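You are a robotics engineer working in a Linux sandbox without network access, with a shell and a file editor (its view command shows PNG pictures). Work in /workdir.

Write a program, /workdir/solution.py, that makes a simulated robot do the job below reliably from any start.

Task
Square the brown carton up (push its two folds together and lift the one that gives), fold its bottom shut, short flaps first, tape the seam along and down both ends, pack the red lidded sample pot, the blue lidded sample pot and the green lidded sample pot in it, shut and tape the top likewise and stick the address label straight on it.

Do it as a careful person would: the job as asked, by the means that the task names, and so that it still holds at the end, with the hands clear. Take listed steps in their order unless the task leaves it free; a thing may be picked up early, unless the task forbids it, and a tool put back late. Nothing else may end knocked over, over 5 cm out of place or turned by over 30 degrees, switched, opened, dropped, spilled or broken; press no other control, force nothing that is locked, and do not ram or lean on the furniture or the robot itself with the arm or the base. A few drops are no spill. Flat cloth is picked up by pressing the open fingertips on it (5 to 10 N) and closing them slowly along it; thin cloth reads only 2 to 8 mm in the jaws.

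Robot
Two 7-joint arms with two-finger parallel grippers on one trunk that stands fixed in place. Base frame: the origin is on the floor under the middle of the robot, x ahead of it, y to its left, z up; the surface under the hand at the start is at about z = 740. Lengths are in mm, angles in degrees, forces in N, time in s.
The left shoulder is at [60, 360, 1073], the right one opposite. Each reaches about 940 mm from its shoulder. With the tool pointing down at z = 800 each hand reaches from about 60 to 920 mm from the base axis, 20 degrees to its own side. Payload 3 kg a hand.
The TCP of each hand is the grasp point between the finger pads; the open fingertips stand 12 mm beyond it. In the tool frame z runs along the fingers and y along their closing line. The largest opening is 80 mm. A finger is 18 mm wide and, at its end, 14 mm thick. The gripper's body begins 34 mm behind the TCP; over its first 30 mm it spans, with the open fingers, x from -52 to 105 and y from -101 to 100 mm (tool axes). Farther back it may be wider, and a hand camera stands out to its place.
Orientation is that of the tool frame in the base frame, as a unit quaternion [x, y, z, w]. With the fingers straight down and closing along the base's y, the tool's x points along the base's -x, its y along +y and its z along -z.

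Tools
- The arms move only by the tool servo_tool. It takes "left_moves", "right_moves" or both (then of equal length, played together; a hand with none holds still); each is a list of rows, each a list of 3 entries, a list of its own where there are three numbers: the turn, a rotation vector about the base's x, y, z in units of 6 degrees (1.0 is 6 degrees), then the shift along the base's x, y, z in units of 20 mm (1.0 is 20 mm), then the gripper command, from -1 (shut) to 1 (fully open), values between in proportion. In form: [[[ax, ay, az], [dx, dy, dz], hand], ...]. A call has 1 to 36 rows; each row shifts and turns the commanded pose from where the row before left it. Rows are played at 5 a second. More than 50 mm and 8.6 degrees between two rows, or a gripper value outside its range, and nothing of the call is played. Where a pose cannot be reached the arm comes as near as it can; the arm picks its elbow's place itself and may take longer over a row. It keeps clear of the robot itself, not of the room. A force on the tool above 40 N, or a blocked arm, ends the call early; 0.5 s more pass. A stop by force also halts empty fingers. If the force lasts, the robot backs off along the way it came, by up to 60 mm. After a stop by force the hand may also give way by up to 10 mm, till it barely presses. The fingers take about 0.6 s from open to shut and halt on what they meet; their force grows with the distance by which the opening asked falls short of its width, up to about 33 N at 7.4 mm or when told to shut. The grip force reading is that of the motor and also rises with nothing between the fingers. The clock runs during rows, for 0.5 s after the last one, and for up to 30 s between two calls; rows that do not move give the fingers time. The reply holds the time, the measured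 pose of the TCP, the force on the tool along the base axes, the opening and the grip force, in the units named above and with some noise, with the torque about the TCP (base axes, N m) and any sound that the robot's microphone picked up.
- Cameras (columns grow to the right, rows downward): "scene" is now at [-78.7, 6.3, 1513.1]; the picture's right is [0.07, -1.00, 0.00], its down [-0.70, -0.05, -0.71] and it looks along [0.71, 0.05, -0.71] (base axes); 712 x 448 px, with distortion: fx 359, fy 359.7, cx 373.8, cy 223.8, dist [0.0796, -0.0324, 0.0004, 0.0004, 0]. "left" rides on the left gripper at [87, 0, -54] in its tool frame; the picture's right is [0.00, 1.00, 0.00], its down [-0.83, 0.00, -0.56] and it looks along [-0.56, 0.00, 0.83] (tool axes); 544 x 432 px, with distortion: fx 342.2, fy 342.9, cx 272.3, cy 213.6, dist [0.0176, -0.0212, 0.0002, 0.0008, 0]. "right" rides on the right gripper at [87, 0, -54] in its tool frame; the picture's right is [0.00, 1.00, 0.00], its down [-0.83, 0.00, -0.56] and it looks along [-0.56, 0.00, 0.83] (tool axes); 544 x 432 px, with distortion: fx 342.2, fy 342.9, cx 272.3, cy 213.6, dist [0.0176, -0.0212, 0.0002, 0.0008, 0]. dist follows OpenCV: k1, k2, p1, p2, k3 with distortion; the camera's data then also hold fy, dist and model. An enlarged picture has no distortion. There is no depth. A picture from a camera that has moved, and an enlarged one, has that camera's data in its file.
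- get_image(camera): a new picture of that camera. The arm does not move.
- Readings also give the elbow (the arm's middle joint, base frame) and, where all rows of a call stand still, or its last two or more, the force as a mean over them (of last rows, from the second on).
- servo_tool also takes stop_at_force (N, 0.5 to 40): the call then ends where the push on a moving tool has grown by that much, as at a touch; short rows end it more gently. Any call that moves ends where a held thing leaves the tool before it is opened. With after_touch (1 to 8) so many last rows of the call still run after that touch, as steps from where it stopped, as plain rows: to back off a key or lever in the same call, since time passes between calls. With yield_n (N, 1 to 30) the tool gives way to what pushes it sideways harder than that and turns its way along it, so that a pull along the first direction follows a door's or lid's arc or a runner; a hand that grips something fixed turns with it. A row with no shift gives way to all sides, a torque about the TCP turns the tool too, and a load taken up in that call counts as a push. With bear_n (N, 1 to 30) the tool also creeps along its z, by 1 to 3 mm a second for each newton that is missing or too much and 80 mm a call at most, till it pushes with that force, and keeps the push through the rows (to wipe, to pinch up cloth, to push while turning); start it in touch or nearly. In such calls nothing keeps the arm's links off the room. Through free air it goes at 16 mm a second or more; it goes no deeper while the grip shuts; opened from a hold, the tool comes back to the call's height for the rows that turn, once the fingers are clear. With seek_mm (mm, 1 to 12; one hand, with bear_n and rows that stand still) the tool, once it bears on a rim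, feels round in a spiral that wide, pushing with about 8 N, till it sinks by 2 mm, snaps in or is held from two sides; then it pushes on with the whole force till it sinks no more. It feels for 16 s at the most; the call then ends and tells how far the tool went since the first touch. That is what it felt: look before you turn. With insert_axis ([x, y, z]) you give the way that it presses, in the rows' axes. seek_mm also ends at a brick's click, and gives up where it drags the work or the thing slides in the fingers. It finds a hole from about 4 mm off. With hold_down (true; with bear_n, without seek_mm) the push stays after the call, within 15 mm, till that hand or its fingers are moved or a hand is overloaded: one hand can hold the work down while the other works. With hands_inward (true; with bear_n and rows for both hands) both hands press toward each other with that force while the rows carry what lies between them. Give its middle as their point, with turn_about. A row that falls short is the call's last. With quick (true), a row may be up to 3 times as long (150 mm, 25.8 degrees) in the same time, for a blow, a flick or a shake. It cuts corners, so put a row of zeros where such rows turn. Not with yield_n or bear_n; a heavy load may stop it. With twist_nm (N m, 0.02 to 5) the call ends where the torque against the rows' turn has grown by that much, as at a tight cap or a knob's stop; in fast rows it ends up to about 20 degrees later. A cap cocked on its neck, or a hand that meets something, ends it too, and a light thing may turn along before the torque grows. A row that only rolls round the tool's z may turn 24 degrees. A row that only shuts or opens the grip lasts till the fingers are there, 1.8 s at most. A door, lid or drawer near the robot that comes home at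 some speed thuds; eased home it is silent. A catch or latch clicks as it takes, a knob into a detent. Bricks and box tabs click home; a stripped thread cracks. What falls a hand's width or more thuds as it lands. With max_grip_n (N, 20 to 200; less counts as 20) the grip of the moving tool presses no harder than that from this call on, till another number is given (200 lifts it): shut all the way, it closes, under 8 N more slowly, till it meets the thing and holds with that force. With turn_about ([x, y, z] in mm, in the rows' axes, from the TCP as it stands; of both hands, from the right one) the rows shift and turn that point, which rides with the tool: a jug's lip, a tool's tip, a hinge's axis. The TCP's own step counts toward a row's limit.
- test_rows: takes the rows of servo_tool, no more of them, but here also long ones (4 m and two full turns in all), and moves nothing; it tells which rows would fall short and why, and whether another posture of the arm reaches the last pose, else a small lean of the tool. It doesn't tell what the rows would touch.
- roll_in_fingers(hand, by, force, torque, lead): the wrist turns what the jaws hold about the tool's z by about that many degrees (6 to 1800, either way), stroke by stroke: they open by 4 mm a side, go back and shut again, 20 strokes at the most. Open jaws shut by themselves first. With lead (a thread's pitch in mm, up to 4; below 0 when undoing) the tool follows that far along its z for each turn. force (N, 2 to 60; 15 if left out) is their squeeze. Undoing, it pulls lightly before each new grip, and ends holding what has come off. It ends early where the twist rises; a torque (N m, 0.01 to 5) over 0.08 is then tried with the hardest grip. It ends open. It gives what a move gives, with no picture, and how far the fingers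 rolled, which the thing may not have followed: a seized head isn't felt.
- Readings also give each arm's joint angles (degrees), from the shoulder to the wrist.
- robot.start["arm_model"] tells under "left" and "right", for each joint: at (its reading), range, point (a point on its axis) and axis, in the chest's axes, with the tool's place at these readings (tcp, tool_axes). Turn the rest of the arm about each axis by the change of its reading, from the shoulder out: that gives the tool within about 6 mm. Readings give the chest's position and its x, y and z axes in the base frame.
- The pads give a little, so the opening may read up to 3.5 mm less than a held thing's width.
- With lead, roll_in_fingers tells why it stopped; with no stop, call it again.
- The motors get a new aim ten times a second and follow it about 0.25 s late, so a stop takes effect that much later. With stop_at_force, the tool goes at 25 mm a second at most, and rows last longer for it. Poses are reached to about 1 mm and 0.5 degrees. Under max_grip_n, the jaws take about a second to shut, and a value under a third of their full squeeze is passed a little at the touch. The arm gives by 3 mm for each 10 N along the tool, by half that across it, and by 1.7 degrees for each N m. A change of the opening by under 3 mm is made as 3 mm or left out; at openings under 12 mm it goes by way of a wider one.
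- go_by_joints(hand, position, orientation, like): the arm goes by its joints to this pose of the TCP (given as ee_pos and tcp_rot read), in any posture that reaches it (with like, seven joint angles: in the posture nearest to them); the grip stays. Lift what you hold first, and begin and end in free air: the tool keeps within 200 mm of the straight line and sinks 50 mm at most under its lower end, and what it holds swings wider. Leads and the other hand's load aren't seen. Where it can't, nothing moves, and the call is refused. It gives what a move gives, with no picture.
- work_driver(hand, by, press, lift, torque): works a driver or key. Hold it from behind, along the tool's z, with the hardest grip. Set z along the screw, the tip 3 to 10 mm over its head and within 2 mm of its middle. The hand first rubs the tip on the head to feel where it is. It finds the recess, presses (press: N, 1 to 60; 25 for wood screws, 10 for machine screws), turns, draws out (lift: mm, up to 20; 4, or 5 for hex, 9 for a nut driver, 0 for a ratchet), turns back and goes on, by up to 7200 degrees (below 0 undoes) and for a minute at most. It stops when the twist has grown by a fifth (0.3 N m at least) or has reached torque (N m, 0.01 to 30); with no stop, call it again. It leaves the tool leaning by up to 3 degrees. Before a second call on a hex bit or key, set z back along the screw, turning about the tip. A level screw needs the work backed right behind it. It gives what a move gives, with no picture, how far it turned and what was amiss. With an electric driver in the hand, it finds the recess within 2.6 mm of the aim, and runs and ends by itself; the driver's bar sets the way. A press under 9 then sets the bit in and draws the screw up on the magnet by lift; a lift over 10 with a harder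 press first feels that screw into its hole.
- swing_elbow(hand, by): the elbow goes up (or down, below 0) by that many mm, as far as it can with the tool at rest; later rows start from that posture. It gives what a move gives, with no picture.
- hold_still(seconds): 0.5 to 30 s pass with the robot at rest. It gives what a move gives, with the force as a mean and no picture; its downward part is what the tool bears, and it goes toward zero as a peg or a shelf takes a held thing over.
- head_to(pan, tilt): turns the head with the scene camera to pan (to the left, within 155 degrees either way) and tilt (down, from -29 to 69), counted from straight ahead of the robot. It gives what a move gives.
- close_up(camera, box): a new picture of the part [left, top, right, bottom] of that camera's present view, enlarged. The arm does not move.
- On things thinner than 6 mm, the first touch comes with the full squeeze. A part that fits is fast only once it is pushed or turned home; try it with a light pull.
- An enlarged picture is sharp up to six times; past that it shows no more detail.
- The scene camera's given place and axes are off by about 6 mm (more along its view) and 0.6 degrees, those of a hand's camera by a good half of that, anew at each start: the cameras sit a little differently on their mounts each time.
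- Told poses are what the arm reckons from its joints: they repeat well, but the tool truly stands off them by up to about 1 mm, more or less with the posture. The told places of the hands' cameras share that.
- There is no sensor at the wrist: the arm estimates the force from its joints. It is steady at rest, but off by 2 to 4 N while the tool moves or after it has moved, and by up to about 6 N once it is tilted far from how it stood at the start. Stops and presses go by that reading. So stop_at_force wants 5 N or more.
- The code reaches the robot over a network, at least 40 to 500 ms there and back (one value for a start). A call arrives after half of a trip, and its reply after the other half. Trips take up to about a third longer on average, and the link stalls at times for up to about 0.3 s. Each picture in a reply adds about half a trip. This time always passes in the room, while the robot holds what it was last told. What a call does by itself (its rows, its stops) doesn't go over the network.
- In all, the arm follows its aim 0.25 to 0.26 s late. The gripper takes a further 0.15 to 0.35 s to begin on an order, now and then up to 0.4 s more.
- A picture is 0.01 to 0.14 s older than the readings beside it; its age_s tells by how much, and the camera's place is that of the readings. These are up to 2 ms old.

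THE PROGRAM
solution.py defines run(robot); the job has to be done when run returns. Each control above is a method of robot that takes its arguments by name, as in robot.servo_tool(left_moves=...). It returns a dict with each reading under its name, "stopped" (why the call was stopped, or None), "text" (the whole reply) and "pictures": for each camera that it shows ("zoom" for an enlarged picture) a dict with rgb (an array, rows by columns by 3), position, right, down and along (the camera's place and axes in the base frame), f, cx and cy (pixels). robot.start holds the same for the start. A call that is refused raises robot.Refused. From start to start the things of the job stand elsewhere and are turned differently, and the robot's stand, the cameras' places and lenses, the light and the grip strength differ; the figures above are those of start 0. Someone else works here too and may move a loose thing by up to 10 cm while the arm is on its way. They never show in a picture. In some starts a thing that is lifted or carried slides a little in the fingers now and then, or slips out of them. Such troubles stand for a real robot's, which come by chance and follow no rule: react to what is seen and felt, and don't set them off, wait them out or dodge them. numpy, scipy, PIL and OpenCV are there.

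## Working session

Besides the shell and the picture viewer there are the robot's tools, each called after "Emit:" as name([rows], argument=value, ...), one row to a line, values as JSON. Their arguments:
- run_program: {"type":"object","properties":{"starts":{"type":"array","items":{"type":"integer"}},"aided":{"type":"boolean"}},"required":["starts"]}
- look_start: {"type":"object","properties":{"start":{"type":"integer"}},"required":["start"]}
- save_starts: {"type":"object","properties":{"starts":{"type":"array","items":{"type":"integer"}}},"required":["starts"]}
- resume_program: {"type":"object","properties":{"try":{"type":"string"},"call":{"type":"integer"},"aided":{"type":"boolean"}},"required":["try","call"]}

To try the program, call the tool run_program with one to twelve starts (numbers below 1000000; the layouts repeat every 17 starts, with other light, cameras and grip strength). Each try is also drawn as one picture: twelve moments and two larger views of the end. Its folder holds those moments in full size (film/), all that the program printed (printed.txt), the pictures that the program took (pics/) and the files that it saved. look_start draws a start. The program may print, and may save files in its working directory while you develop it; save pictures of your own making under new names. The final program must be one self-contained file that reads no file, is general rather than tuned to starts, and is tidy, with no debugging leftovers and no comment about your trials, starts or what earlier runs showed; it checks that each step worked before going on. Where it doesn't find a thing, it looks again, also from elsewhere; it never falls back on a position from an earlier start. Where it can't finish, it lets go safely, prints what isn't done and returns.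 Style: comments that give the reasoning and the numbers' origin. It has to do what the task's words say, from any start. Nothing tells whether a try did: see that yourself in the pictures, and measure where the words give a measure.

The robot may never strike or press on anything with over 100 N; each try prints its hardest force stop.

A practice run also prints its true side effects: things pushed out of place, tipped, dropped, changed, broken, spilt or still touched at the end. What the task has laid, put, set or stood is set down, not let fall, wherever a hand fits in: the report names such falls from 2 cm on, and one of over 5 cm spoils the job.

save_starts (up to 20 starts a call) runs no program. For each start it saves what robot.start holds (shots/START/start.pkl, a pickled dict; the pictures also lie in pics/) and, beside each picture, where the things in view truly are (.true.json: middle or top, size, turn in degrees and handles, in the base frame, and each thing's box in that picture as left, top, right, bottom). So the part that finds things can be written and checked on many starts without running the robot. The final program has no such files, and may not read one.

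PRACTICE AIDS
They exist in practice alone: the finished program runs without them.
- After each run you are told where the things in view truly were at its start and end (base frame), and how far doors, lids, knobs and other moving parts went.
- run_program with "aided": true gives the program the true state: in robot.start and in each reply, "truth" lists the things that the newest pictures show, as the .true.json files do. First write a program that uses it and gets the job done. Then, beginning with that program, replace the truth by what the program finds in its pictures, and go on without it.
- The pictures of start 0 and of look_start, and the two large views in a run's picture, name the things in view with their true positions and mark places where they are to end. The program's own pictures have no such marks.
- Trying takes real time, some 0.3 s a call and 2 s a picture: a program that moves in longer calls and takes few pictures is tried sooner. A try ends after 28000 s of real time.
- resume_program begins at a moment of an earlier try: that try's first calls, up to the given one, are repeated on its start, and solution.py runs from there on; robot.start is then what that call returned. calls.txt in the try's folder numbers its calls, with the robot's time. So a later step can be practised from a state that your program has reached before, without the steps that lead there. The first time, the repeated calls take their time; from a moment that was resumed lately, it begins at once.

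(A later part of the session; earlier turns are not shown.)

Emit:
run_program(starts=[115,116,117,118,119,120,121,122,123,124])

```text
start 115: the program ran to its end; ended at 953 s after 381 calls; force stops 0; side effects: none; picture: runs/142_start115/film.png
truly, at the start (base frame, mm): brown carton middle [675.0, 62.0, 742.0], turned -95.0 degrees; red lidded sample pot middle [572.0, -240.0, 770.0], turned -89.0 degrees; brown carton inside top [625.0, 66.0, 813.0], turned -95.0 degrees; blue lidded sample pot middle [652.0, -238.0, 770.0], turned -89.0 degrees; green lidded sample pot middle [732.0, -237.0, 770.0], turned -89.0 degrees; address label middle [715.0, 286.0, 823.0], turned -66.0 degrees; brown carton right bottom flap middle [574.0, -100.0, 744.0], turned to -0.0 degrees (shut 90.0, open 0.0); red tape gun middle [692.0, -362.0, 777.0], turned 1.0 degrees; brown carton back bottom flap middle [572.0, -70.0, 751.0], turned to 0.0 degrees (shut 90.0, open 0.0); brown carton left bottom flap middle [590.0, 99.0, 748.0], turned to 0.0 degrees (shut 90.0, open 0.0); sample board middle [698.0, -322.0, 744.0], turned -89.0 degrees; brown carton front bottom flap middle [584.0, 69.0, 742.0], turned to 0.0 degrees (shut 90.0, open 0.0); brown carton right wall middle [661.0, -108.0, 744.0], turned to 2.0 degrees (shut 90.0, open 0.0); brown carton back wall middle [663.0, -77.0, 751.0], turned to 178.0 degrees (shut 90.0, open 0.0); brown carton left wall middle [677.0, 92.0, 748.0], turned to 2.0 degrees (shut 90.0, open 0.0); label feeder middle [745.0, 300.0, 785.0], turned -66.0 degrees
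truly, at the end (base frame, mm): brown carton middle [661.0, -90.0, 797.0], turned 179.0 degrees; address label middle [659.0, 13.0, 855.0], turned -92.0 degrees; red tape gun middle [685.0, -371.0, 777.0], turned 0.0 degrees; label feeder middle [745.0, 300.0, 785.0], turned -66.0 degrees; sample board middle [697.0, -323.0, 744.0], turned -89.0 degrees; brown carton front top flap middle [662.0, -54.0, 853.0], turned to 90.2 degrees (shut 90.0, open 0.0); label board middle [730.0, 293.0, 744.0], turned -66.0 degrees; brown carton right top flap middle [593.0, -15.0, 849.0], turned to 89.9 degrees (shut 90.0, open 0.0); brown carton left top flap middle [725.0, -21.0, 849.0], turned to 89.9 degrees (shut 90.0, open 0.0); brown carton right wall middle [557.0, -16.0, 797.0], turned to 87.2 degrees (shut 90.0, open 0.0); brown carton back top flap middle [657.0, 18.0, 853.0], turned to 90.2 degrees (shut 90.0, open 0.0); brown carton back wall middle [657.0, 54.0, 797.0], turned to 92.8 degrees (shut 90.0, open 0.0)
truly, parts that move: brown carton right bottom flap turns from 90 (shut) to 0 (open) degrees: -0 at the start, -0 to 172 on the way, 89.7 at the end; brown carton back bottom flap turns from 90 (shut) to 0 (open) degrees: 0 at the start, 0 to 90.4 on the way, 90 at the end; brown carton left bottom flap turns from 90 (shut) to 0 (open) degrees: 0 at the start, 0 to 172 on the way, 89.7 at the end; brown carton front bottom flap turns from 90 (shut) to 0 (open) degrees: 0 at the start, -0.1 to 90.4 on the way, 90 at the end; brown carton right wall turns from 90 (shut) to 0 (open) degrees: 2 at the start, 2 to 135 on the way, 87.2 at the end; brown carton back wall turns from 90 (shut) to 0 (open) degrees: 178 at the start, 45 to 178 on the way, 92.8 at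 the end; brown carton left wall turns from 90 (shut) to 0 (open) degrees: 2 at the start, 2 to 135 on the way, 87.2 at the end; brown carton right top flap turns from 90 (shut) to 0 (open) degrees: -0 at the start, -108.7 to 134.5 on the way, 89.9 at the end
The tape lies within 1 mm of the seam.
The tape lies within 0 mm of the seam.
The label lies 0 degrees off the line of the carton.
Done.

start 116: the program ran to its end; ended at 1033 s after 370 calls; force stops 0; side effects: none; picture: runs/142_start116/film.png
truly, at the start (base frame, mm): brown carton middle [697.0, 70.0, 742.0], turned -97.0 degrees; red lidded sample pot middle [572.0, -253.0, 769.0], turned -90.0 degrees; brown carton inside top [648.0, 76.0, 813.0], turned -97.0 degrees; blue lidded sample pot middle [652.0, -253.0, 769.0], turned -90.0 degrees; green lidded sample pot middle [732.0, -254.0, 769.0], turned -90.0 degrees; address label middle [706.0, 328.0, 823.0], turned -80.0 degrees; brown carton left bottom flap middle [615.0, 111.0, 748.0], turned to 0.0 degrees (shut 90.0, open 0.0); brown carton front bottom flap middle [607.0, 81.0, 742.0], turned to 0.0 degrees (shut 90.0, open 0.0); red tape gun middle [690.0, -378.0, 777.0], turned 0.0 degrees; brown carton right bottom flap middle [589.0, -88.0, 744.0], turned to -0.0 degrees (shut 90.0, open 0.0); sample board middle [697.0, -339.0, 744.0], turned -90.0 degrees; brown carton back bottom flap middle [589.0, -58.0, 751.0], turned to 0.0 degrees (shut 90.0, open 0.0); brown carton right wall middle [676.0, -99.0, 744.0], turned to 2.0 degrees (shut 90.0, open 0.0); brown carton back wall middle [680.0, -69.0, 751.0], turned to 178.0 degrees (shut 90.0, open 0.0); brown carton left wall middle [701.0, 100.0,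 748.0], turned to 2.0 degrees (shut 90.0, open 0.0); brown carton right top flap middle [763.0, -110.0, 744.0], turned to -0.0 degrees (shut 90.0, open 0.0)
truly, at the end (base frame, mm): brown carton middle [660.0, -106.0, 797.0], turned 179.0 degrees; address label middle [658.0, -7.0, 855.0], turned -91.0 degrees; red tape gun middle [687.0, -373.0, 777.0], turned -1.0 degrees; label feeder middle [740.0, 334.0, 785.0], turned -80.0 degrees; brown carton front top flap middle [661.0, -71.0, 853.0], turned to 90.1 degrees (shut 90.0, open 0.0); sample board middle [696.0, -339.0, 744.0], turned -90.0 degrees; label board middle [724.0, 331.0, 744.0], turned -80.0 degrees; brown carton right top flap middle [592.0, -32.0, 849.0], turned to 90.0 degrees (shut 90.0, open 0.0); brown carton left top flap middle [724.0, -37.0, 849.0], turned to 90.0 degrees (shut 90.0, open 0.0); brown carton right wall middle [556.0, -34.0, 797.0], turned to 87.2 degrees (shut 90.0, open 0.0); brown carton back top flap middle [655.0, 2.0, 853.0], turned to 90.3 degrees (shut 90.0, open 0.0)
truly, parts that move: brown carton left bottom flap turns from 90 (shut) to 0 (open) degrees: 0 at the start, 0 to 172 on the way, 89.7 at the end; brown carton front bottom flap turns from 90 (shut) to 0 (open) degrees: 0 at the start, -0.1 to 90.4 on the way, 90 at the end; brown carton right bottom flap turns from 90 (shut) to 0 (open) degrees: -0 at the start, -0 to 172 on the way, 89.7 at the end; brown carton back bottom flap turns from 90 (shut) to 0 (open) degrees: 0 at the start, 0 to 90.4 on the way, 90 at the end; brown carton right wall turns from 90 (shut) to 0 (open) degrees: 2 at the start, 2 to 135 on the way, 87.2 at the end; brown carton back wall turns from 90 (shut) to 0 (open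) degrees: 178 at the start, 45 to 178 on the way, 92.8 at the end; brown carton left wall turns from 90 (shut) to 0 (open) degrees: 2 at the start, 2 to 135 on the way, 87.2 at the end; brown carton right top flap turns from 90 (shut) to 0 (open) degrees: -0 at the start, -110.7 to 135.6 on the way, 90 at the end
The tape lies within 1 mm of the seam.
The tape lies within 1 mm of the seam.
The label lies 1 degrees off the line of the carton.
Done.

start 117: the program ran to its end; ended at 1039 s after 373 calls; force stops 0; side effects: none; picture: runs/142_start117/film.png
truly, at the start (base frame, mm): brown carton middle [735.0, 50.0, 742.0], turned -86.0 degrees; red lidded sample pot middle [574.0, -250.0, 770.0], turned -85.0 degrees; brown carton inside top [686.0, 46.0, 813.0], turned -86.0 degrees; blue lidded sample pot middle [654.0, -243.0, 770.0], turned -85.0 degrees; green lidded sample pot middle [733.0, -236.0, 770.0], turned -85.0 degrees; address label middle [646.0, 283.0, 823.0], turned -94.0 degrees; label feeder middle [679.0, 281.0, 785.0], turned -94.0 degrees; brown carton right bottom flap middle [660.0, -126.0, 744.0], turned to -0.0 degrees (shut 90.0, open 0.0); brown carton back bottom flap middle [654.0, -96.0, 751.0], turned to 0.0 degrees (shut 90.0, open 0.0); label board middle [663.0, 282.0, 744.0], turned -94.0 degrees; red tape gun middle [703.0, -364.0, 777.0], turned 5.0 degrees; sample board middle [706.0, -324.0, 744.0], turned -85.0 degrees; brown carton back wall middle [745.0, -90.0, 751.0], turned to 178.0 degrees (shut 90.0, open 0.0); brown carton left bottom flap middle [646.0, 73.0, 748.0], turned to 0.0 degrees (shut 90.0, open 0.0); brown carton front bottom flap middle [644.0, 43.0, 742.0], turned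 to 0.0 degrees (shut 90.0, open 0.0); brown carton left wall middle [733.0, 80.0, 748.0], turned to 2.0 degrees (shut 90.0, open 0.0)
truly, at the end (base frame, mm): brown carton middle [662.0, -101.0, 797.0], turned 180.0 degrees; address label middle [655.0, 1.0, 855.0], turned -90.0 degrees; label feeder middle [679.0, 281.0, 785.0], turned -94.0 degrees; red tape gun middle [701.0, -365.0, 777.0], turned 4.0 degrees; brown carton front top flap middle [662.0, -65.0, 853.0], turned to 90.2 degrees (shut 90.0, open 0.0); label board middle [663.0, 282.0, 744.0], turned -94.0 degrees; sample board middle [706.0, -324.0, 744.0], turned -85.0 degrees; brown carton right top flap middle [592.0, -28.0, 849.0], turned to 89.9 degrees (shut 90.0, open 0.0); brown carton left top flap middle [725.0, -31.0, 849.0], turned to 89.9 degrees (shut 90.0, open 0.0); brown carton right wall middle [557.0, -29.0, 797.0], turned to 87.2 degrees (shut 90.0, open 0.0); brown carton back top flap middle [655.0, 7.0, 853.0], turned to 90.2 degrees (shut 90.0, open 0.0); brown carton back wall middle [655.0, 42.0, 797.0], turned to 92.8 degrees (shut 90.0, open 0.0)
truly, parts that move: brown carton right bottom flap turns from 90 (shut) to 0 (open) degrees: -0 at the start, -0 to 172 on the way, 89.7 at the end; brown carton back bottom flap turns from 90 (shut) to 0 (open) degrees: 0 at the start, 0 to 90.4 on the way, 90 at the end; brown carton back wall turns from 90 (shut) to 0 (open) degrees: 178 at the start, 45 to 178 on the way, 92.8 at the end; brown carton left bottom flap turns from 90 (shut) to 0 (open) degrees: 0 at the start, 0 to 172 on the way, 89.7 at the end; brown carton front bottom flap turns from 90 (shut) to 0 (open) degrees: 0 at the start, -0.2 to 90.4 on the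 way, 90 at the end; brown carton left wall turns from 90 (shut) to 0 (open) degrees: 2 at the start, 2 to 135 on the way, 87.2 at the end; brown carton right wall turns from 90 (shut) to 0 (open) degrees: 2 at the start, 2 to 135 on the way, 87.2 at the end; brown carton left top flap turns from 90 (shut) to 0 (open) degrees: 0 at the start, -111.6 to 136.5 on the way, 89.9 at the end
The tape lies within 0 mm of the seam.
The tape lies within 0 mm of the seam.
The label lies 0 degrees off the line of the carton.
Done.

start 118: the program did not end by itself; ended at 25 s after 16 calls; force stops 0; side effects: none; picture: runs/142_start118/film.png
truly, at the start (base frame, mm): brown carton middle [692.0, 73.0, 742.0], turned -87.0 degrees; red lidded sample pot middle [574.0, -241.0, 770.0], turned -90.0 degrees; brown carton inside top [643.0, 70.0, 813.0], turned -87.0 degrees; blue lidded sample pot middle [654.0, -241.0, 770.0], turned -90.0 degrees; green lidded sample pot middle [734.0, -240.0, 770.0], turned -90.0 degrees; address label middle [684.0, 306.0, 823.0], turned -100.0 degrees; red tape gun middle [693.0, -365.0, 777.0], turned 0.0 degrees; brown carton left bottom flap middle [604.0, 99.0, 748.0], turned to 0.0 degrees (shut 90.0, open 0.0); sample board middle [700.0, -325.0, 744.0], turned -90.0 degrees; brown carton front bottom flap middle [601.0, 68.0, 742.0], turned to 0.0 degrees (shut 90.0, open 0.0); label feeder middle [717.0, 300.0, 785.0], turned -100.0 degrees; brown carton right bottom flap middle [614.0, -101.0, 744.0], turned to -0.0 degrees (shut 90.0, open 0.0); label board middle [701.0, 303.0, 744.0], turned -100.0 degrees; brown carton left wall middle [691.0, 103.0, 748.0], turned to 2.0 degrees (shut 90.0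, open 0.0); brown carton back bottom flap middle [608.0, -71.0, 751.0], turned to 0.0 degrees (shut 90.0, open 0.0); brown carton right wall middle [701.0, -97.0, 744.0], turned to 2.0 degrees (shut 90.0, open 0.0)
truly, at the end (base frame, mm): brown carton middle [692.0, 73.0, 742.0], turned -87.0 degrees; red lidded sample pot middle [574.0, -241.0, 770.0], turned -90.0 degrees; brown carton inside top [643.0, 70.0, 813.0], turned -87.0 degrees; blue lidded sample pot middle [654.0, -241.0, 770.0], turned -90.0 degrees; green lidded sample pot middle [734.0, -240.0, 770.0], turned -90.0 degrees; address label middle [684.0, 306.0, 823.0], turned -100.0 degrees; brown carton left wall middle [691.0, 103.0, 748.0], turned to 2.0 degrees (shut 90.0, open 0.0); brown carton back wall middle [699.0, -67.0, 751.0], turned to 178.0 degrees (shut 90.0, open 0.0); brown carton right wall middle [701.0, -97.0, 744.0], turned to 2.0 degrees (shut 90.0, open 0.0); brown carton left top flap middle [778.0, 107.0, 748.0], turned to 0.0 degrees (shut 90.0, open 0.0); brown carton back top flap middle [791.0, -62.0, 751.0], turned to 0.0 degrees (shut 90.0, open 0.0); brown carton right top flap middle [788.0, -93.0, 744.0], turned to -0.0 degrees (shut 90.0, open 0.0); brown carton back bottom flap middle [608.0, -71.0, 751.0], turned to 0.0 degrees (shut 90.0, open 0.0); brown carton right bottom flap middle [614.0, -101.0, 744.0], turned to -0.0 degrees (shut 90.0, open 0.0); brown carton left bottom flap middle [604.0, 99.0, 748.0], turned to 0.0 degrees (shut 90.0, open 0.0); label feeder middle [717.0, 300.0, 785.0], turned -100.0 degrees
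truly, parts that move: brown carton left bottom flap turns from 90 (shut) to 0 (open) degrees: 0 at the start, 0 to 0 on the way, 0 at the end; brown carton front bottom flap turns from 90 (shut) to 0 (open) degrees: 0 at the start, 0 to 0 on the way, 0 at the end; brown carton right bottom flap turns from 90 (shut) to 0 (open) degrees: -0 at the start, -0 to -0 on the way, -0 at the end; brown carton left wall turns from 90 (shut) to 0 (open) degrees: 2 at the start, 2 to 2 on the way, 2 at the end; brown carton back bottom flap turns from 90 (shut) to 0 (open) degrees: 0 at the start, 0 to 0 on the way, 0 at the end; brown carton right wall turns from 90 (shut) to 0 (open) degrees: 2 at the start, 2 to 2 on the way, 2 at the end; brown carton back wall turns from 90 (shut) to 0 (open) degrees: 178 at the start, 178 to 178 on the way, 178 at the end; brown carton left top flap turns from 90 (shut) to 0 (open) degrees: 0 at the start, 0 to 0 on the way, 0 at the end

start 119: the program ran to its end; ended at 1030 s after 382 calls; force stops 0; side effects: none; picture: runs/142_start119/film.png
truly, at the start (base frame, mm): brown carton middle [676.0, 52.0, 742.0], turned -86.0 degrees; red lidded sample pot middle [581.0, -239.0, 770.0], turned -89.0 degrees; brown carton inside top [626.0, 49.0, 813.0], turned -86.0 degrees; blue lidded sample pot middle [661.0, -238.0, 770.0], turned -89.0 degrees; green lidded sample pot middle [741.0, -236.0, 770.0], turned -89.0 degrees; address label middle [678.0, 265.0, 823.0], turned -79.0 degrees; red tape gun middle [701.0, -362.0, 777.0], turned 1.0 degrees; label feeder middle [711.0, 271.0, 785.0], turned -79.0 degrees; sample board middle [708.0, -322.0, 745.0], turned -89.0 degrees; label board middle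 [695.0, 268.0, 744.0], turned -79.0 degrees; brown carton left bottom flap middle [587.0, 77.0, 748.0], turned to 0.0 degrees (shut 90.0, open 0.0); brown carton left wall middle [674.0, 82.0, 748.0], turned to 2.0 degrees (shut 90.0, open 0.0); brown carton front bottom flap middle [585.0, 46.0, 742.0], turned to 0.0 degrees (shut 90.0, open 0.0); brown carton right bottom flap middle [600.0, -123.0, 744.0], turned to -0.0 degrees (shut 90.0, open 0.0); brown carton left top flap middle [761.0, 88.0, 748.0], turned to 0.0 degrees (shut 90.0, open 0.0); brown carton right wall middle [687.0, -117.0, 744.0], turned to 2.0 degrees (shut 90.0, open 0.0)
truly, at the end (base frame, mm): brown carton middle [661.0, -92.0, 797.0], turned 178.0 degrees; address label middle [658.0, 10.0, 855.0], turned -92.0 degrees; red tape gun middle [698.0, -360.0, 777.0], turned 1.0 degrees; label feeder middle [712.0, 271.0, 785.0], turned -79.0 degrees; sample board middle [707.0, -323.0, 744.0], turned -89.0 degrees; brown carton front top flap middle [662.0, -56.0, 853.0], turned to 90.2 degrees (shut 90.0, open 0.0); label board middle [697.0, 268.0, 744.0], turned -79.0 degrees; brown carton right top flap middle [594.0, -16.0, 849.0], turned to 90.0 degrees (shut 90.0, open 0.0); brown carton left top flap middle [726.0, -23.0, 849.0], turned to 90.0 degrees (shut 90.0, open 0.0); brown carton right wall middle [558.0, -17.0, 797.0], turned to 87.2 degrees (shut 90.0, open 0.0); brown carton back top flap middle [658.0, 16.0, 853.0], turned to 90.3 degrees (shut 90.0, open 0.0); brown carton back wall middle [659.0, 52.0, 797.0], turned to 92.8 degrees (shut 90.0, open 0.0)
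truly, parts that move: brown carton left bottom flap turns from 90 (shut) to 0 (open) degrees: 0 at the start, 0 to 172 on the way, 89.7 at the end; brown carton left wall turns from 90 (shut) to 0 (open) degrees: 2 at the start, 2 to 135 on the way, 87.2 at the end; brown carton front bottom flap turns from 90 (shut) to 0 (open) degrees: 0 at the start, -0.3 to 90.4 on the way, 90 at the end; brown carton right bottom flap turns from 90 (shut) to 0 (open) degrees: -0 at the start, -0 to 172 on the way, 89.7 at the end; brown carton left top flap turns from 90 (shut) to 0 (open) degrees: 0 at the start, -108 to 138.4 on the way, 90 at the end; brown carton right wall turns from 90 (shut) to 0 (open) degrees: 2 at the start, 2 to 135 on the way, 87.2 at the end; brown carton back bottom flap turns from 90 (shut) to 0 (open) degrees: 0 at the start, 0 to 90.4 on the way, 90 at the end; brown carton back wall turns from 90 (shut) to 0 (open) degrees: 178 at the start, 45 to 178 on the way, 92.8 at the end
The tape lies within 1 mm of the seam.
Trying again: the green pot is not in the hand.
The tape lies within 0 mm of the seam.
The label lies 0 degrees off the line of the carton.
Done.

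start 120: the program ran to its end; ended at 956 s after 375 calls; force stops 0; side effects: none; picture: runs/142_start120/film.png
truly, at the start (base frame, mm): brown carton middle [714.0, 65.0, 742.0], turned -94.0 degrees; red lidded sample pot middle [594.0, -214.0, 770.0], turned -96.0 degrees; brown carton inside top [665.0, 68.0, 813.0], turned -94.0 degrees; blue lidded sample pot middle [673.0, -222.0, 770.0], turned -96.0 degrees; green lidded sample pot middle [752.0, -230.0, 770.0], turned -96.0 degrees; address label middle [689.0, 310.0, 823.0], turned -83.0 degrees; red tape gun middle [698.0, -350.0, 777.0], turned -6.0 degrees; sample board middle [709.0, -311.0, 744.0], turned -96.0 degrees; brown carton right bottom flap middle [615.0, -99.0, 744.0], turned to -0.0 degrees (shut 90.0, open 0.0); brown carton right wall middle [702.0, -105.0, 744.0], turned to 2.0 degrees (shut 90.0, open 0.0); brown carton back bottom flap middle [613.0, -68.0, 751.0], turned to 0.0 degrees (shut 90.0, open 0.0); brown carton back wall middle [704.0, -75.0, 751.0], turned to 178.0 degrees (shut 90.0, open 0.0); brown carton right top flap middle [789.0, -111.0, 744.0], turned to -0.0 degrees (shut 90.0, open 0.0); label feeder middle [722.0, 314.0, 785.0], turned -83.0 degrees; brown carton back top flap middle [795.0, -81.0, 751.0], turned to 0.0 degrees (shut 90.0, open 0.0); brown carton left bottom flap middle [629.0, 101.0, 748.0], turned to 0.0 degrees (shut 90.0, open 0.0)
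truly, at the end (base frame, mm): brown carton middle [658.0, -65.0, 797.0], turned 176.0 degrees; address label middle [660.0, 40.0, 855.0], turned -94.0 degrees; red tape gun middle [691.0, -350.0, 777.0], turned -6.0 degrees; label feeder middle [722.0, 314.0, 785.0], turned -82.0 degrees; sample board middle [709.0, -312.0, 744.0], turned -96.0 degrees; label board middle [706.0, 312.0, 744.0], turned -82.0 degrees; brown carton front top flap middle [660.0, -29.0, 853.0], turned to 90.2 degrees (shut 90.0, open 0.0); brown carton right top flap middle [594.0, 13.0, 849.0], turned to 89.9 degrees (shut 90.0, open 0.0); brown carton back top flap middle [659.0, 43.0, 853.0], turned to 90.2 degrees (shut 90.0, open 0.0); brown carton back wall middle [662.0, 79.0, 797.0], turned to 92.8 degrees (shut 90.0, open 0.0); brown carton left top flap middle [726.0, 1.0, 849.0], turned to 89.9 degrees (shut 90.0, open 0.0); brown carton right wall middle [558.0, 15.0, 797.0], turned to 87.2 degrees (shut 90.0, open 0.0)
truly, parts that move: brown carton right bottom flap turns from 90 (shut) to 0 (open) degrees: -0 at the start, -0 to 172 on the way, 89.7 at the end; brown carton right wall turns from 90 (shut) to 0 (open) degrees: 2 at the start, 2 to 135 on the way, 87.2 at the end; brown carton back bottom flap turns from 90 (shut) to 0 (open) degrees: 0 at the start, 0 to 90.4 on the way, 90 at the end; brown carton back wall turns from 90 (shut) to 0 (open) degrees: 178 at the start, 45 to 178 on the way, 92.8 at the end; brown carton right top flap turns from 90 (shut) to 0 (open) degrees: -0 at the start, -110.1 to 139.2 on the way, 89.9 at the end; brown carton back top flap turns from 90 (shut) to 0 (open) degrees: 0 at the start, -124.5 to 90.5 on the way, 90.2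 at the end; brown carton left bottom flap turns from 90 (shut) to 0 (open) degrees: 0 at the start, 0 to 172 on the way, 89.7 at the end; brown carton left wall turns from 90 (shut) to 0 (open) degrees: 2 at the start, 2 to 135 on the way, 87.2 at the end
The tape lies within 0 mm of the seam.
The tape lies within 0 mm of the seam.
The label lies 0 degrees off the line of the carton.
Done.

start 121: the program ran to its end; ended at 682 s after 263 calls; force stops 0; side effects: none; picture: runs/142_start121/film.png
truly, at the start (base frame, mm): brown carton middle [674.0, 77.0, 742.0], turned -83.0 degrees; red lidded sample pot middle [582.0, -216.0, 770.0], turned -93.0 degrees; brown carton inside top [624.0, 71.0, 813.0], turned -83.0 degrees; blue lidded sample pot middle [662.0, -220.0, 770.0], turned -93.0 degrees; green lidded sample pot middle [741.0, -224.0, 770.0], turned -93.0 degrees; address label middle [712.0, 337.0, 823.0], turned -101.0 degrees; brown carton left bottom flap middle [583.0, 97.0, 748.0], turned to 0.0 degrees (shut 90.0, open 0.0); brown carton left wall middle [670.0, 107.0, 748.0], turned to 2.0 degrees (shut 90.0, open 0.0); red tape gun middle [694.0, -347.0, 777.0], turned -3.0 degrees; brown carton front bottom flap middle [583.0, 66.0, 742.0], turned to 0.0 degrees (shut 90.0, open 0.0); sample board middle [703.0, -308.0, 744.0], turned -93.0 degrees; label feeder middle [745.0, 331.0, 785.0], turned -101.0 degrees; brown carton left top flap middle [757.0, 118.0, 748.0], turned to 0.0 degrees (shut 90.0, open 0.0); brown carton front top flap middle [764.0, 88.0, 742.0], turned to 0.0 degrees (shut 90.0, open 0.0); brown carton right bottom flap middle [607.0, -102.0, 744.0], turned to -0.0 degrees (shut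 90.0, open 0.0); brown carton back bottom flap middle [600.0, -73.0, 751.0], turned to 0.0 degrees (shut 90.0, open 0.0)
truly, at the end (base frame, mm): brown carton middle [602.0, -66.0, 797.0], turned 174.0 degrees; red lidded sample pot middle [607.0, -204.0, 770.0], turned 81.0 degrees; brown carton inside top [609.0, 6.0, 748.0], turned 174.0 degrees; blue lidded sample pot middle [661.0, -221.0, 770.0], turned -93.0 degrees; green lidded sample pot middle [740.0, -224.0, 770.0], turned -93.0 degrees; address label middle [712.0, 337.0, 823.0], turned -101.0 degrees; brown carton front top flap middle [599.0, -98.0, 868.0], turned to -64.6 degrees (shut 90.0, open 0.0); red tape gun middle [688.0, -350.0, 777.0], turned -3.0 degrees; brown carton back top flap middle [613.0, 110.0, 869.0], turned to -63.9 degrees (shut 90.0, open 0.0); label feeder middle [745.0, 331.0, 785.0], turned -101.0 degrees; sample board middle [702.0, -308.0, 744.0], turned -93.0 degrees; label board middle [729.0, 334.0, 744.0], turned -101.0 degrees; brown carton back wall middle [610.0, 78.0, 797.0], turned to 92.7 degrees (shut 90.0, open 0.0); brown carton right top flap middle [475.0, 17.0, 869.0], turned to -56.0 degrees (shut 90.0, open 0.0); brown carton left top flap middle [736.0, -5.0, 870.0], turned to -53.8 degrees (shut 90.0, open 0.0)
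truly, parts that move: brown carton left bottom flap turns from 90 (shut) to 0 (open) degrees: 0 at the start, 0 to 172 on the way, 89.9 at the end; brown carton left wall turns from 90 (shut) to 0 (open) degrees: 2 at the start, 2 to 135 on the way, 87.3 at the end; brown carton front bottom flap turns from 90 (shut) to 0 (open) degrees: 0 at the start, -0.2 to 90.4 on the way, 90.2 at the end; brown carton left top flap turns from 90 (shut) to 0 (open) degrees: 0 at the start, -105.7 to 0.9 on the way, -53.8 at the end; brown carton front top flap turns from 90 (shut) to 0 (open) degrees: 0 at the start, -123.6 to 6.7 on the way, -64.6 at the end; brown carton right bottom flap turns from 90 (shut) to 0 (open) degrees: -0 at the start, -0 to 172 on the way, 89.9 at the end; brown carton back bottom flap turns from 90 (shut) to 0 (open) degrees: 0 at the start, 0 to 90.4 on the way, 90.1 at the end; brown carton right wall turns from 90 (shut) to 0 (open) degrees: 2 at the start, 2 to 135 on the way, 87.3 at the end
The tape lies within 1 mm of the seam.
Trying again: stopped in row 4 (right hand): the held thing left the tool; the commanded pose is now the measured one.
Trying again: the red pot is not to be seen.
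Stopped, as the red pot is not to be seen. Not done: pack the pots; fold the short top flaps; shut and tape the top; lay the label on; press the label down; push the carton back from the edge; leave the tape gun in its place.

start 122: the program ran to its end; ended at 1001 s after 387 calls; force stops 0; side effects: none; picture: runs/142_start122/film.png
truly, at the start (base frame, mm): brown carton middle [703.0, 80.0, 742.0], turned -97.0 degrees; red lidded sample pot middle [573.0, -248.0, 769.0], turned -90.0 degrees; brown carton inside top [654.0, 86.0, 813.0], turned -97.0 degrees; blue lidded sample pot middle [653.0, -249.0, 769.0], turned -90.0 degrees; green lidded sample pot middle [733.0, -249.0, 769.0], turned -90.0 degrees; address label middle [633.0, 302.0, 823.0], turned -87.0 degrees; red tape gun middle [691.0, -373.0, 777.0], turned 0.0 degrees; sample board middle [698.0, -334.0, 744.0], turned -90.0 degrees; brown carton right bottom flap middle [594.0, -78.0, 744.0], turned to -0.0 degrees (shut 90.0, open 0.0); label feeder middle [666.0, 304.0, 785.0], turned -87.0 degrees; brown carton back bottom flap middle [594.0, -47.0, 751.0], turned to 0.0 degrees (shut 90.0, open 0.0); brown carton left bottom flap middle [620.0, 121.0, 748.0], turned to 0.0 degrees (shut 90.0, open 0.0); brown carton right wall middle [681.0, -89.0, 744.0], turned to 2.0 degrees (shut 90.0, open 0.0); brown carton front bottom flap middle [612.0, 92.0, 742.0], turned to 0.0 degrees (shut 90.0, open 0.0); label board middle [650.0, 303.0, 744.0], turned -87.0 degrees; brown carton back wall middle [685.0, -59.0, 751.0], turned to 178.0 degrees (shut 90.0, open 0.0)
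truly, at the end (base frame, mm): brown carton middle [658.0, -97.0, 797.0], turned 177.0 degrees; address label middle [657.0, 5.0, 855.0], turned -93.0 degrees; label feeder middle [666.0, 304.0, 785.0], turned -87.0 degrees; red tape gun middle [688.0, -371.0, 777.0], turned -1.0 degrees; label board middle [650.0, 303.0, 744.0], turned -87.0 degrees; sample board middle [698.0, -334.0, 744.0], turned -90.0 degrees; brown carton front top flap middle [660.0, -61.0, 853.0], turned to 90.2 degrees (shut 90.0, open 0.0); brown carton right top flap middle [592.0, -20.0, 849.0], turned to 89.9 degrees (shut 90.0, open 0.0); brown carton left top flap middle [724.0, -30.0, 849.0], turned to 89.9 degrees (shut 90.0, open 0.0); brown carton right wall middle [556.0, -20.0, 797.0], turned to 87.3 degrees (shut 90.0, open 0.0); brown carton back top flap middle [657.0, 11.0, 853.0], turned to 90.2 degrees (shut 90.0, open 0.0); brown carton back wall middle [658.0, 47.0, 797.0], turned to 92.7 degrees (shut 90.0, open 0.0)
truly, parts that move: brown carton right bottom flap turns from 90 (shut) to 0 (open) degrees: -0 at the start, -0 to 172 on the way, 89.7 at the end; brown carton back bottom flap turns from 90 (shut) to 0 (open) degrees: 0 at the start, 0 to 90.4 on the way, 90 at the end; brown carton left bottom flap turns from 90 (shut) to 0 (open) degrees: 0 at the start, 0 to 172 on the way, 89.7 at the end; brown carton right wall turns from 90 (shut) to 0 (open) degrees: 2 at the start, 2 to 135 on the way, 87.3 at the end; brown carton front bottom flap turns from 90 (shut) to 0 (open) degrees: 0 at the start, 0 to 90.4 on the way, 90 at the end; brown carton back wall turns from 90 (shut) to 0 (open) degrees: 178 at the start, 45 to 178 on the way, 92.7 at the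 end; brown carton left wall turns from 90 (shut) to 0 (open) degrees: 2 at the start, 2 to 135 on the way, 87.3 at the end; brown carton right top flap turns from 90 (shut) to 0 (open) degrees: -0 at the start, -108.4 to 139 on the way, 89.9 at the end
The tape lies within 0 mm of the seam.
Trying again: the green pot is not in the hand.
The tape lies within 1 mm of the seam.
The label lies 0 degrees off the line of the carton.
Done.

start 123: the program ran to its end; ended at 967 s after 375 calls; force stops 0; side effects: none; picture: runs/142_start123/film.png
truly, at the start (base frame, mm): brown carton middle [710.0, 177.0, 742.0], turned -90.0 degrees; red lidded sample pot middle [577.0, -132.0, 770.0], turned -89.0 degrees; brown carton inside top [660.0, 176.0, 813.0], turned -90.0 degrees; blue lidded sample pot middle [657.0, -130.0, 770.0], turned -89.0 degrees; green lidded sample pot middle [737.0, -129.0, 770.0], turned -89.0 degrees; address label middle [690.0, 437.0, 823.0], turned -89.0 degrees; red tape gun middle [698.0, -254.0, 777.0], turned 1.0 degrees; brown carton right bottom flap middle [623.0, 6.0, 744.0], turned to -0.0 degrees (shut 90.0, open 0.0); sample board middle [704.0, -214.0, 744.0], turned -89.0 degrees; brown carton back bottom flap middle [619.0, 36.0, 751.0], turned to 0.0 degrees (shut 90.0, open 0.0); brown carton right wall middle [711.0, 6.0, 744.0], turned to 2.0 degrees (shut 90.0, open 0.0); brown carton back wall middle [711.0, 37.0, 751.0], turned to 178.0 degrees (shut 90.0, open 0.0); brown carton left bottom flap middle [622.0, 206.0, 748.0], turned to 0.0 degrees (shut 90.0, open 0.0); brown carton right top flap middle [798.0, 7.0, 744.0], turned to -0.0 degrees (shut 90.0, open 0.0); brown carton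 front bottom flap middle [619.0, 176.0, 742.0], turned to 0.0 degrees (shut 90.0, open 0.0); brown carton back top flap middle [802.0, 37.0, 751.0], turned to 0.0 degrees (shut 90.0, open 0.0)
truly, at the end (base frame, mm): brown carton middle [650.0, 21.0, 797.0], turned 169.0 degrees; address label middle [662.0, 123.0, 855.0], turned -101.0 degrees; label feeder middle [722.0, 438.0, 785.0], turned -89.0 degrees; red tape gun middle [694.0, -253.0, 777.0], turned 1.0 degrees; brown carton back top flap middle [665.0, 128.0, 853.0], turned to 90.2 degrees (shut 90.0, open 0.0); brown carton right top flap middle [596.0, 107.0, 849.0], turned to 89.9 degrees (shut 90.0, open 0.0); label board middle [706.0, 438.0, 744.0], turned -89.0 degrees; brown carton back wall middle [671.0, 163.0, 797.0], turned to 92.8 degrees (shut 90.0, open 0.0); sample board middle [703.0, -215.0, 744.0], turned -89.0 degrees; brown carton right wall middle [561.0, 112.0, 797.0], turned to 87.2 degrees (shut 90.0, open 0.0); brown carton front top flap middle [657.0, 56.0, 853.0], turned to 90.2 degrees (shut 90.0, open 0.0); brown carton left top flap middle [725.0, 78.0, 849.0], turned to 89.9 degrees (shut 90.0, open 0.0)
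truly, parts that move: brown carton right bottom flap turns from 90 (shut) to 0 (open) degrees: -0 at the start, -0 to 172 on the way, 89.7 at the end; brown carton back bottom flap turns from 90 (shut) to 0 (open) degrees: 0 at the start, 0 to 90.4 on the way, 90 at the end; brown carton right wall turns from 90 (shut) to 0 (open) degrees: 2 at the start, 2 to 135 on the way, 87.2 at the end; brown carton back wall turns from 90 (shut) to 0 (open) degrees: 178 at the start, 45 to 178 on the way, 92.8 at the end; brown carton left bottom flap turns from 90 (shut) to 0 (open) degrees: 0 at the start, 0 to 172 on the way, 89.7 at the end; brown carton right top flap turns from 90 (shut) to 0 (open) degrees: -0 at the start, -108.4 to 138 on the way, 89.9 at the end; brown carton front bottom flap turns from 90 (shut) to 0 (open) degrees: 0 at the start, -0.2 to 90.4 on the way, 90 at the end; brown carton back top flap turns from 90 (shut) to 0 (open) degrees: 0 at the start, -121.7 to 90.5 on the way, 90.2 at the end
The tape lies within 1 mm of the seam.
The tape lies within 0 mm of the seam.
The label lies 0 degrees off the line of the carton.
Done.

start 124: the program ran to its end; ended at 916 s after 376 calls; force stops 0; side effects: none; picture: runs/142_start124/film.png
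truly, at the start (base frame, mm): brown carton middle [716.0, 56.0, 742.0], turned -89.0 degrees; red lidded sample pot middle [574.0, -235.0, 770.0], turned -88.0 degrees; brown carton inside top [667.0, 55.0, 813.0], turned -89.0 degrees; blue lidded sample pot middle [653.0, -232.0, 770.0], turned -88.0 degrees; green lidded sample pot middle [733.0, -229.0, 770.0], turned -88.0 degrees; address label middle [649.0, 270.0, 823.0], turned -73.0 degrees; label feeder middle [681.0, 279.0, 785.0], turned -73.0 degrees; brown carton left bottom flap middle [629.0, 84.0, 748.0], turned to 0.0 degrees (shut 90.0, open 0.0); brown carton front bottom flap middle [625.0, 54.0, 742.0], turned to 0.0 degrees (shut 90.0, open 0.0); red tape gun middle [696.0, -355.0, 777.0], turned 2.0 degrees; label board middle [665.0, 275.0, 744.0], turned -73.0 degrees; brown carton left wall middle [716.0, 86.0, 748.0], turned to 2.0 degrees (shut 90.0, open 0.0); brown carton right bottom flap middle [631.0, -116.0, 744.0], turned to -0.0 degrees (shut 90.0, open 0.0); sample board middle [702.0, -315.0, 744.0], turned -88.0 degrees; brown carton back bottom flap middle [627.0, -86.0, 751.0], turned to 0.0 degrees (shut 90.0, open 0.0); brown carton right wall middle [719.0, -115.0, 744.0], turned to 2.0 degrees (shut 90.0, open 0.0)
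truly, at the end (base frame, mm): brown carton middle [658.0, -86.0, 797.0], turned 177.0 degrees; address label middle [659.0, 16.0, 855.0], turned -94.0 degrees; label feeder middle [681.0, 279.0, 785.0], turned -73.0 degrees; red tape gun middle [681.0, -357.0, 777.0], turned 2.0 degrees; sample board middle [701.0, -317.0, 744.0], turned -88.0 degrees; label board middle [666.0, 275.0, 744.0], turned -73.0 degrees; brown carton front top flap middle [660.0, -50.0, 853.0], turned to 90.2 degrees (shut 90.0, open 0.0); brown carton right top flap middle [593.0, -8.0, 849.0], turned to 90.0 degrees (shut 90.0, open 0.0); brown carton left top flap middle [725.0, -19.0, 849.0], turned to 90.0 degrees (shut 90.0, open 0.0); brown carton right wall middle [557.0, -7.0, 797.0], turned to 87.3 degrees (shut 90.0, open 0.0); brown carton back top flap middle [658.0, 23.0, 853.0], turned to 90.3 degrees (shut 90.0, open 0.0); brown carton back wall middle [660.0, 58.0, 797.0], turned to 92.7 degrees (shut 90.0, open 0.0)
truly, parts that move: brown carton left bottom flap turns from 90 (shut) to 0 (open) degrees: 0 at the start, 0 to 172 on the way, 89.7 at the end; brown carton front bottom flap turns from 90 (shut) to 0 (open) degrees: 0 at the start, 0 to 90.4 on the way, 90 at the end; brown carton left wall turns from 90 (shut) to 0 (open) degrees: 2 at the start, 2 to 135 on the way, 87.3 at the end; brown carton right bottom flap turns from 90 (shut) to 0 (open) degrees: -0 at the start, -0 to 172 on the way, 89.7 at the end; brown carton back bottom flap turns from 90 (shut) to 0 (open) degrees: 0 at the start, 0 to 90.4 on the way, 90 at the end; brown carton right wall turns from 90 (shut) to 0 (open) degrees: 2 at the start, 2 to 135 on the way, 87.3 at the end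; brown carton back wall turns from 90 (shut) to 0 (open) degrees: 178 at the start, 45 to 178 on the way, 92.7 at the end; brown carton left top flap turns from 90 (shut) to 0 (open) degrees: 0 at the start, -107.6 to 137.8 on the way, 90 at the end
The tape lies within 1 mm of the seam.
The tape lies within 1 mm of the seam.
The label lies 0 degrees off the line of the carton.
Done.
```

```bash
cd /workdir; ls runs/142_start118; echo ---; cat runs/142_start118/printed.txt; echo ---; cat runs/142_start118/calls.txt; echo ---; cat runs/142_start121/printed.txt; free -m; wc -l src/*.py
```

```text
calls.txt
film
film.png
pics
printed.txt
solution.py
---
---
1 1.2 s head_to
2 3.3 s servo_tool
3 3.5 s get_image
4 4.0 s get_image
5 4.3 s get_image
6 4.7 s close_up
7 13.6 s servo_tool
8 13.8 s get_image
9 14.1 s get_image
10 16.5 s servo_tool
11 16.7 s get_image
12 17.0 s get_image
13 19.1 s servo_tool
14 19.3 s get_image
15 19.6 s get_image
16 24.6 s close_up
---
The tape lies within 1 mm of the seam.
Trying again: stopped in row 4 (right hand): the held thing left the tool; the commanded pose is now the measured one.
Trying again: the red pot is not to be seen.
Stopped, as the red pot is not to be seen. Not done: pack the pots; fold the short top flaps; shut and tape the top; lay the label on; press the label down; push the carton back from the edge; leave the tape gun in its place.
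               total        used        free      shared  buff/cache   available
Mem:            3984         340        3619          13         249        3644
Swap:              0           0           0
   235 src/a_base.py
   568 src/b_eyes.py
   935 src/c_job.py
   191 src/dev.py
  1929 total
```

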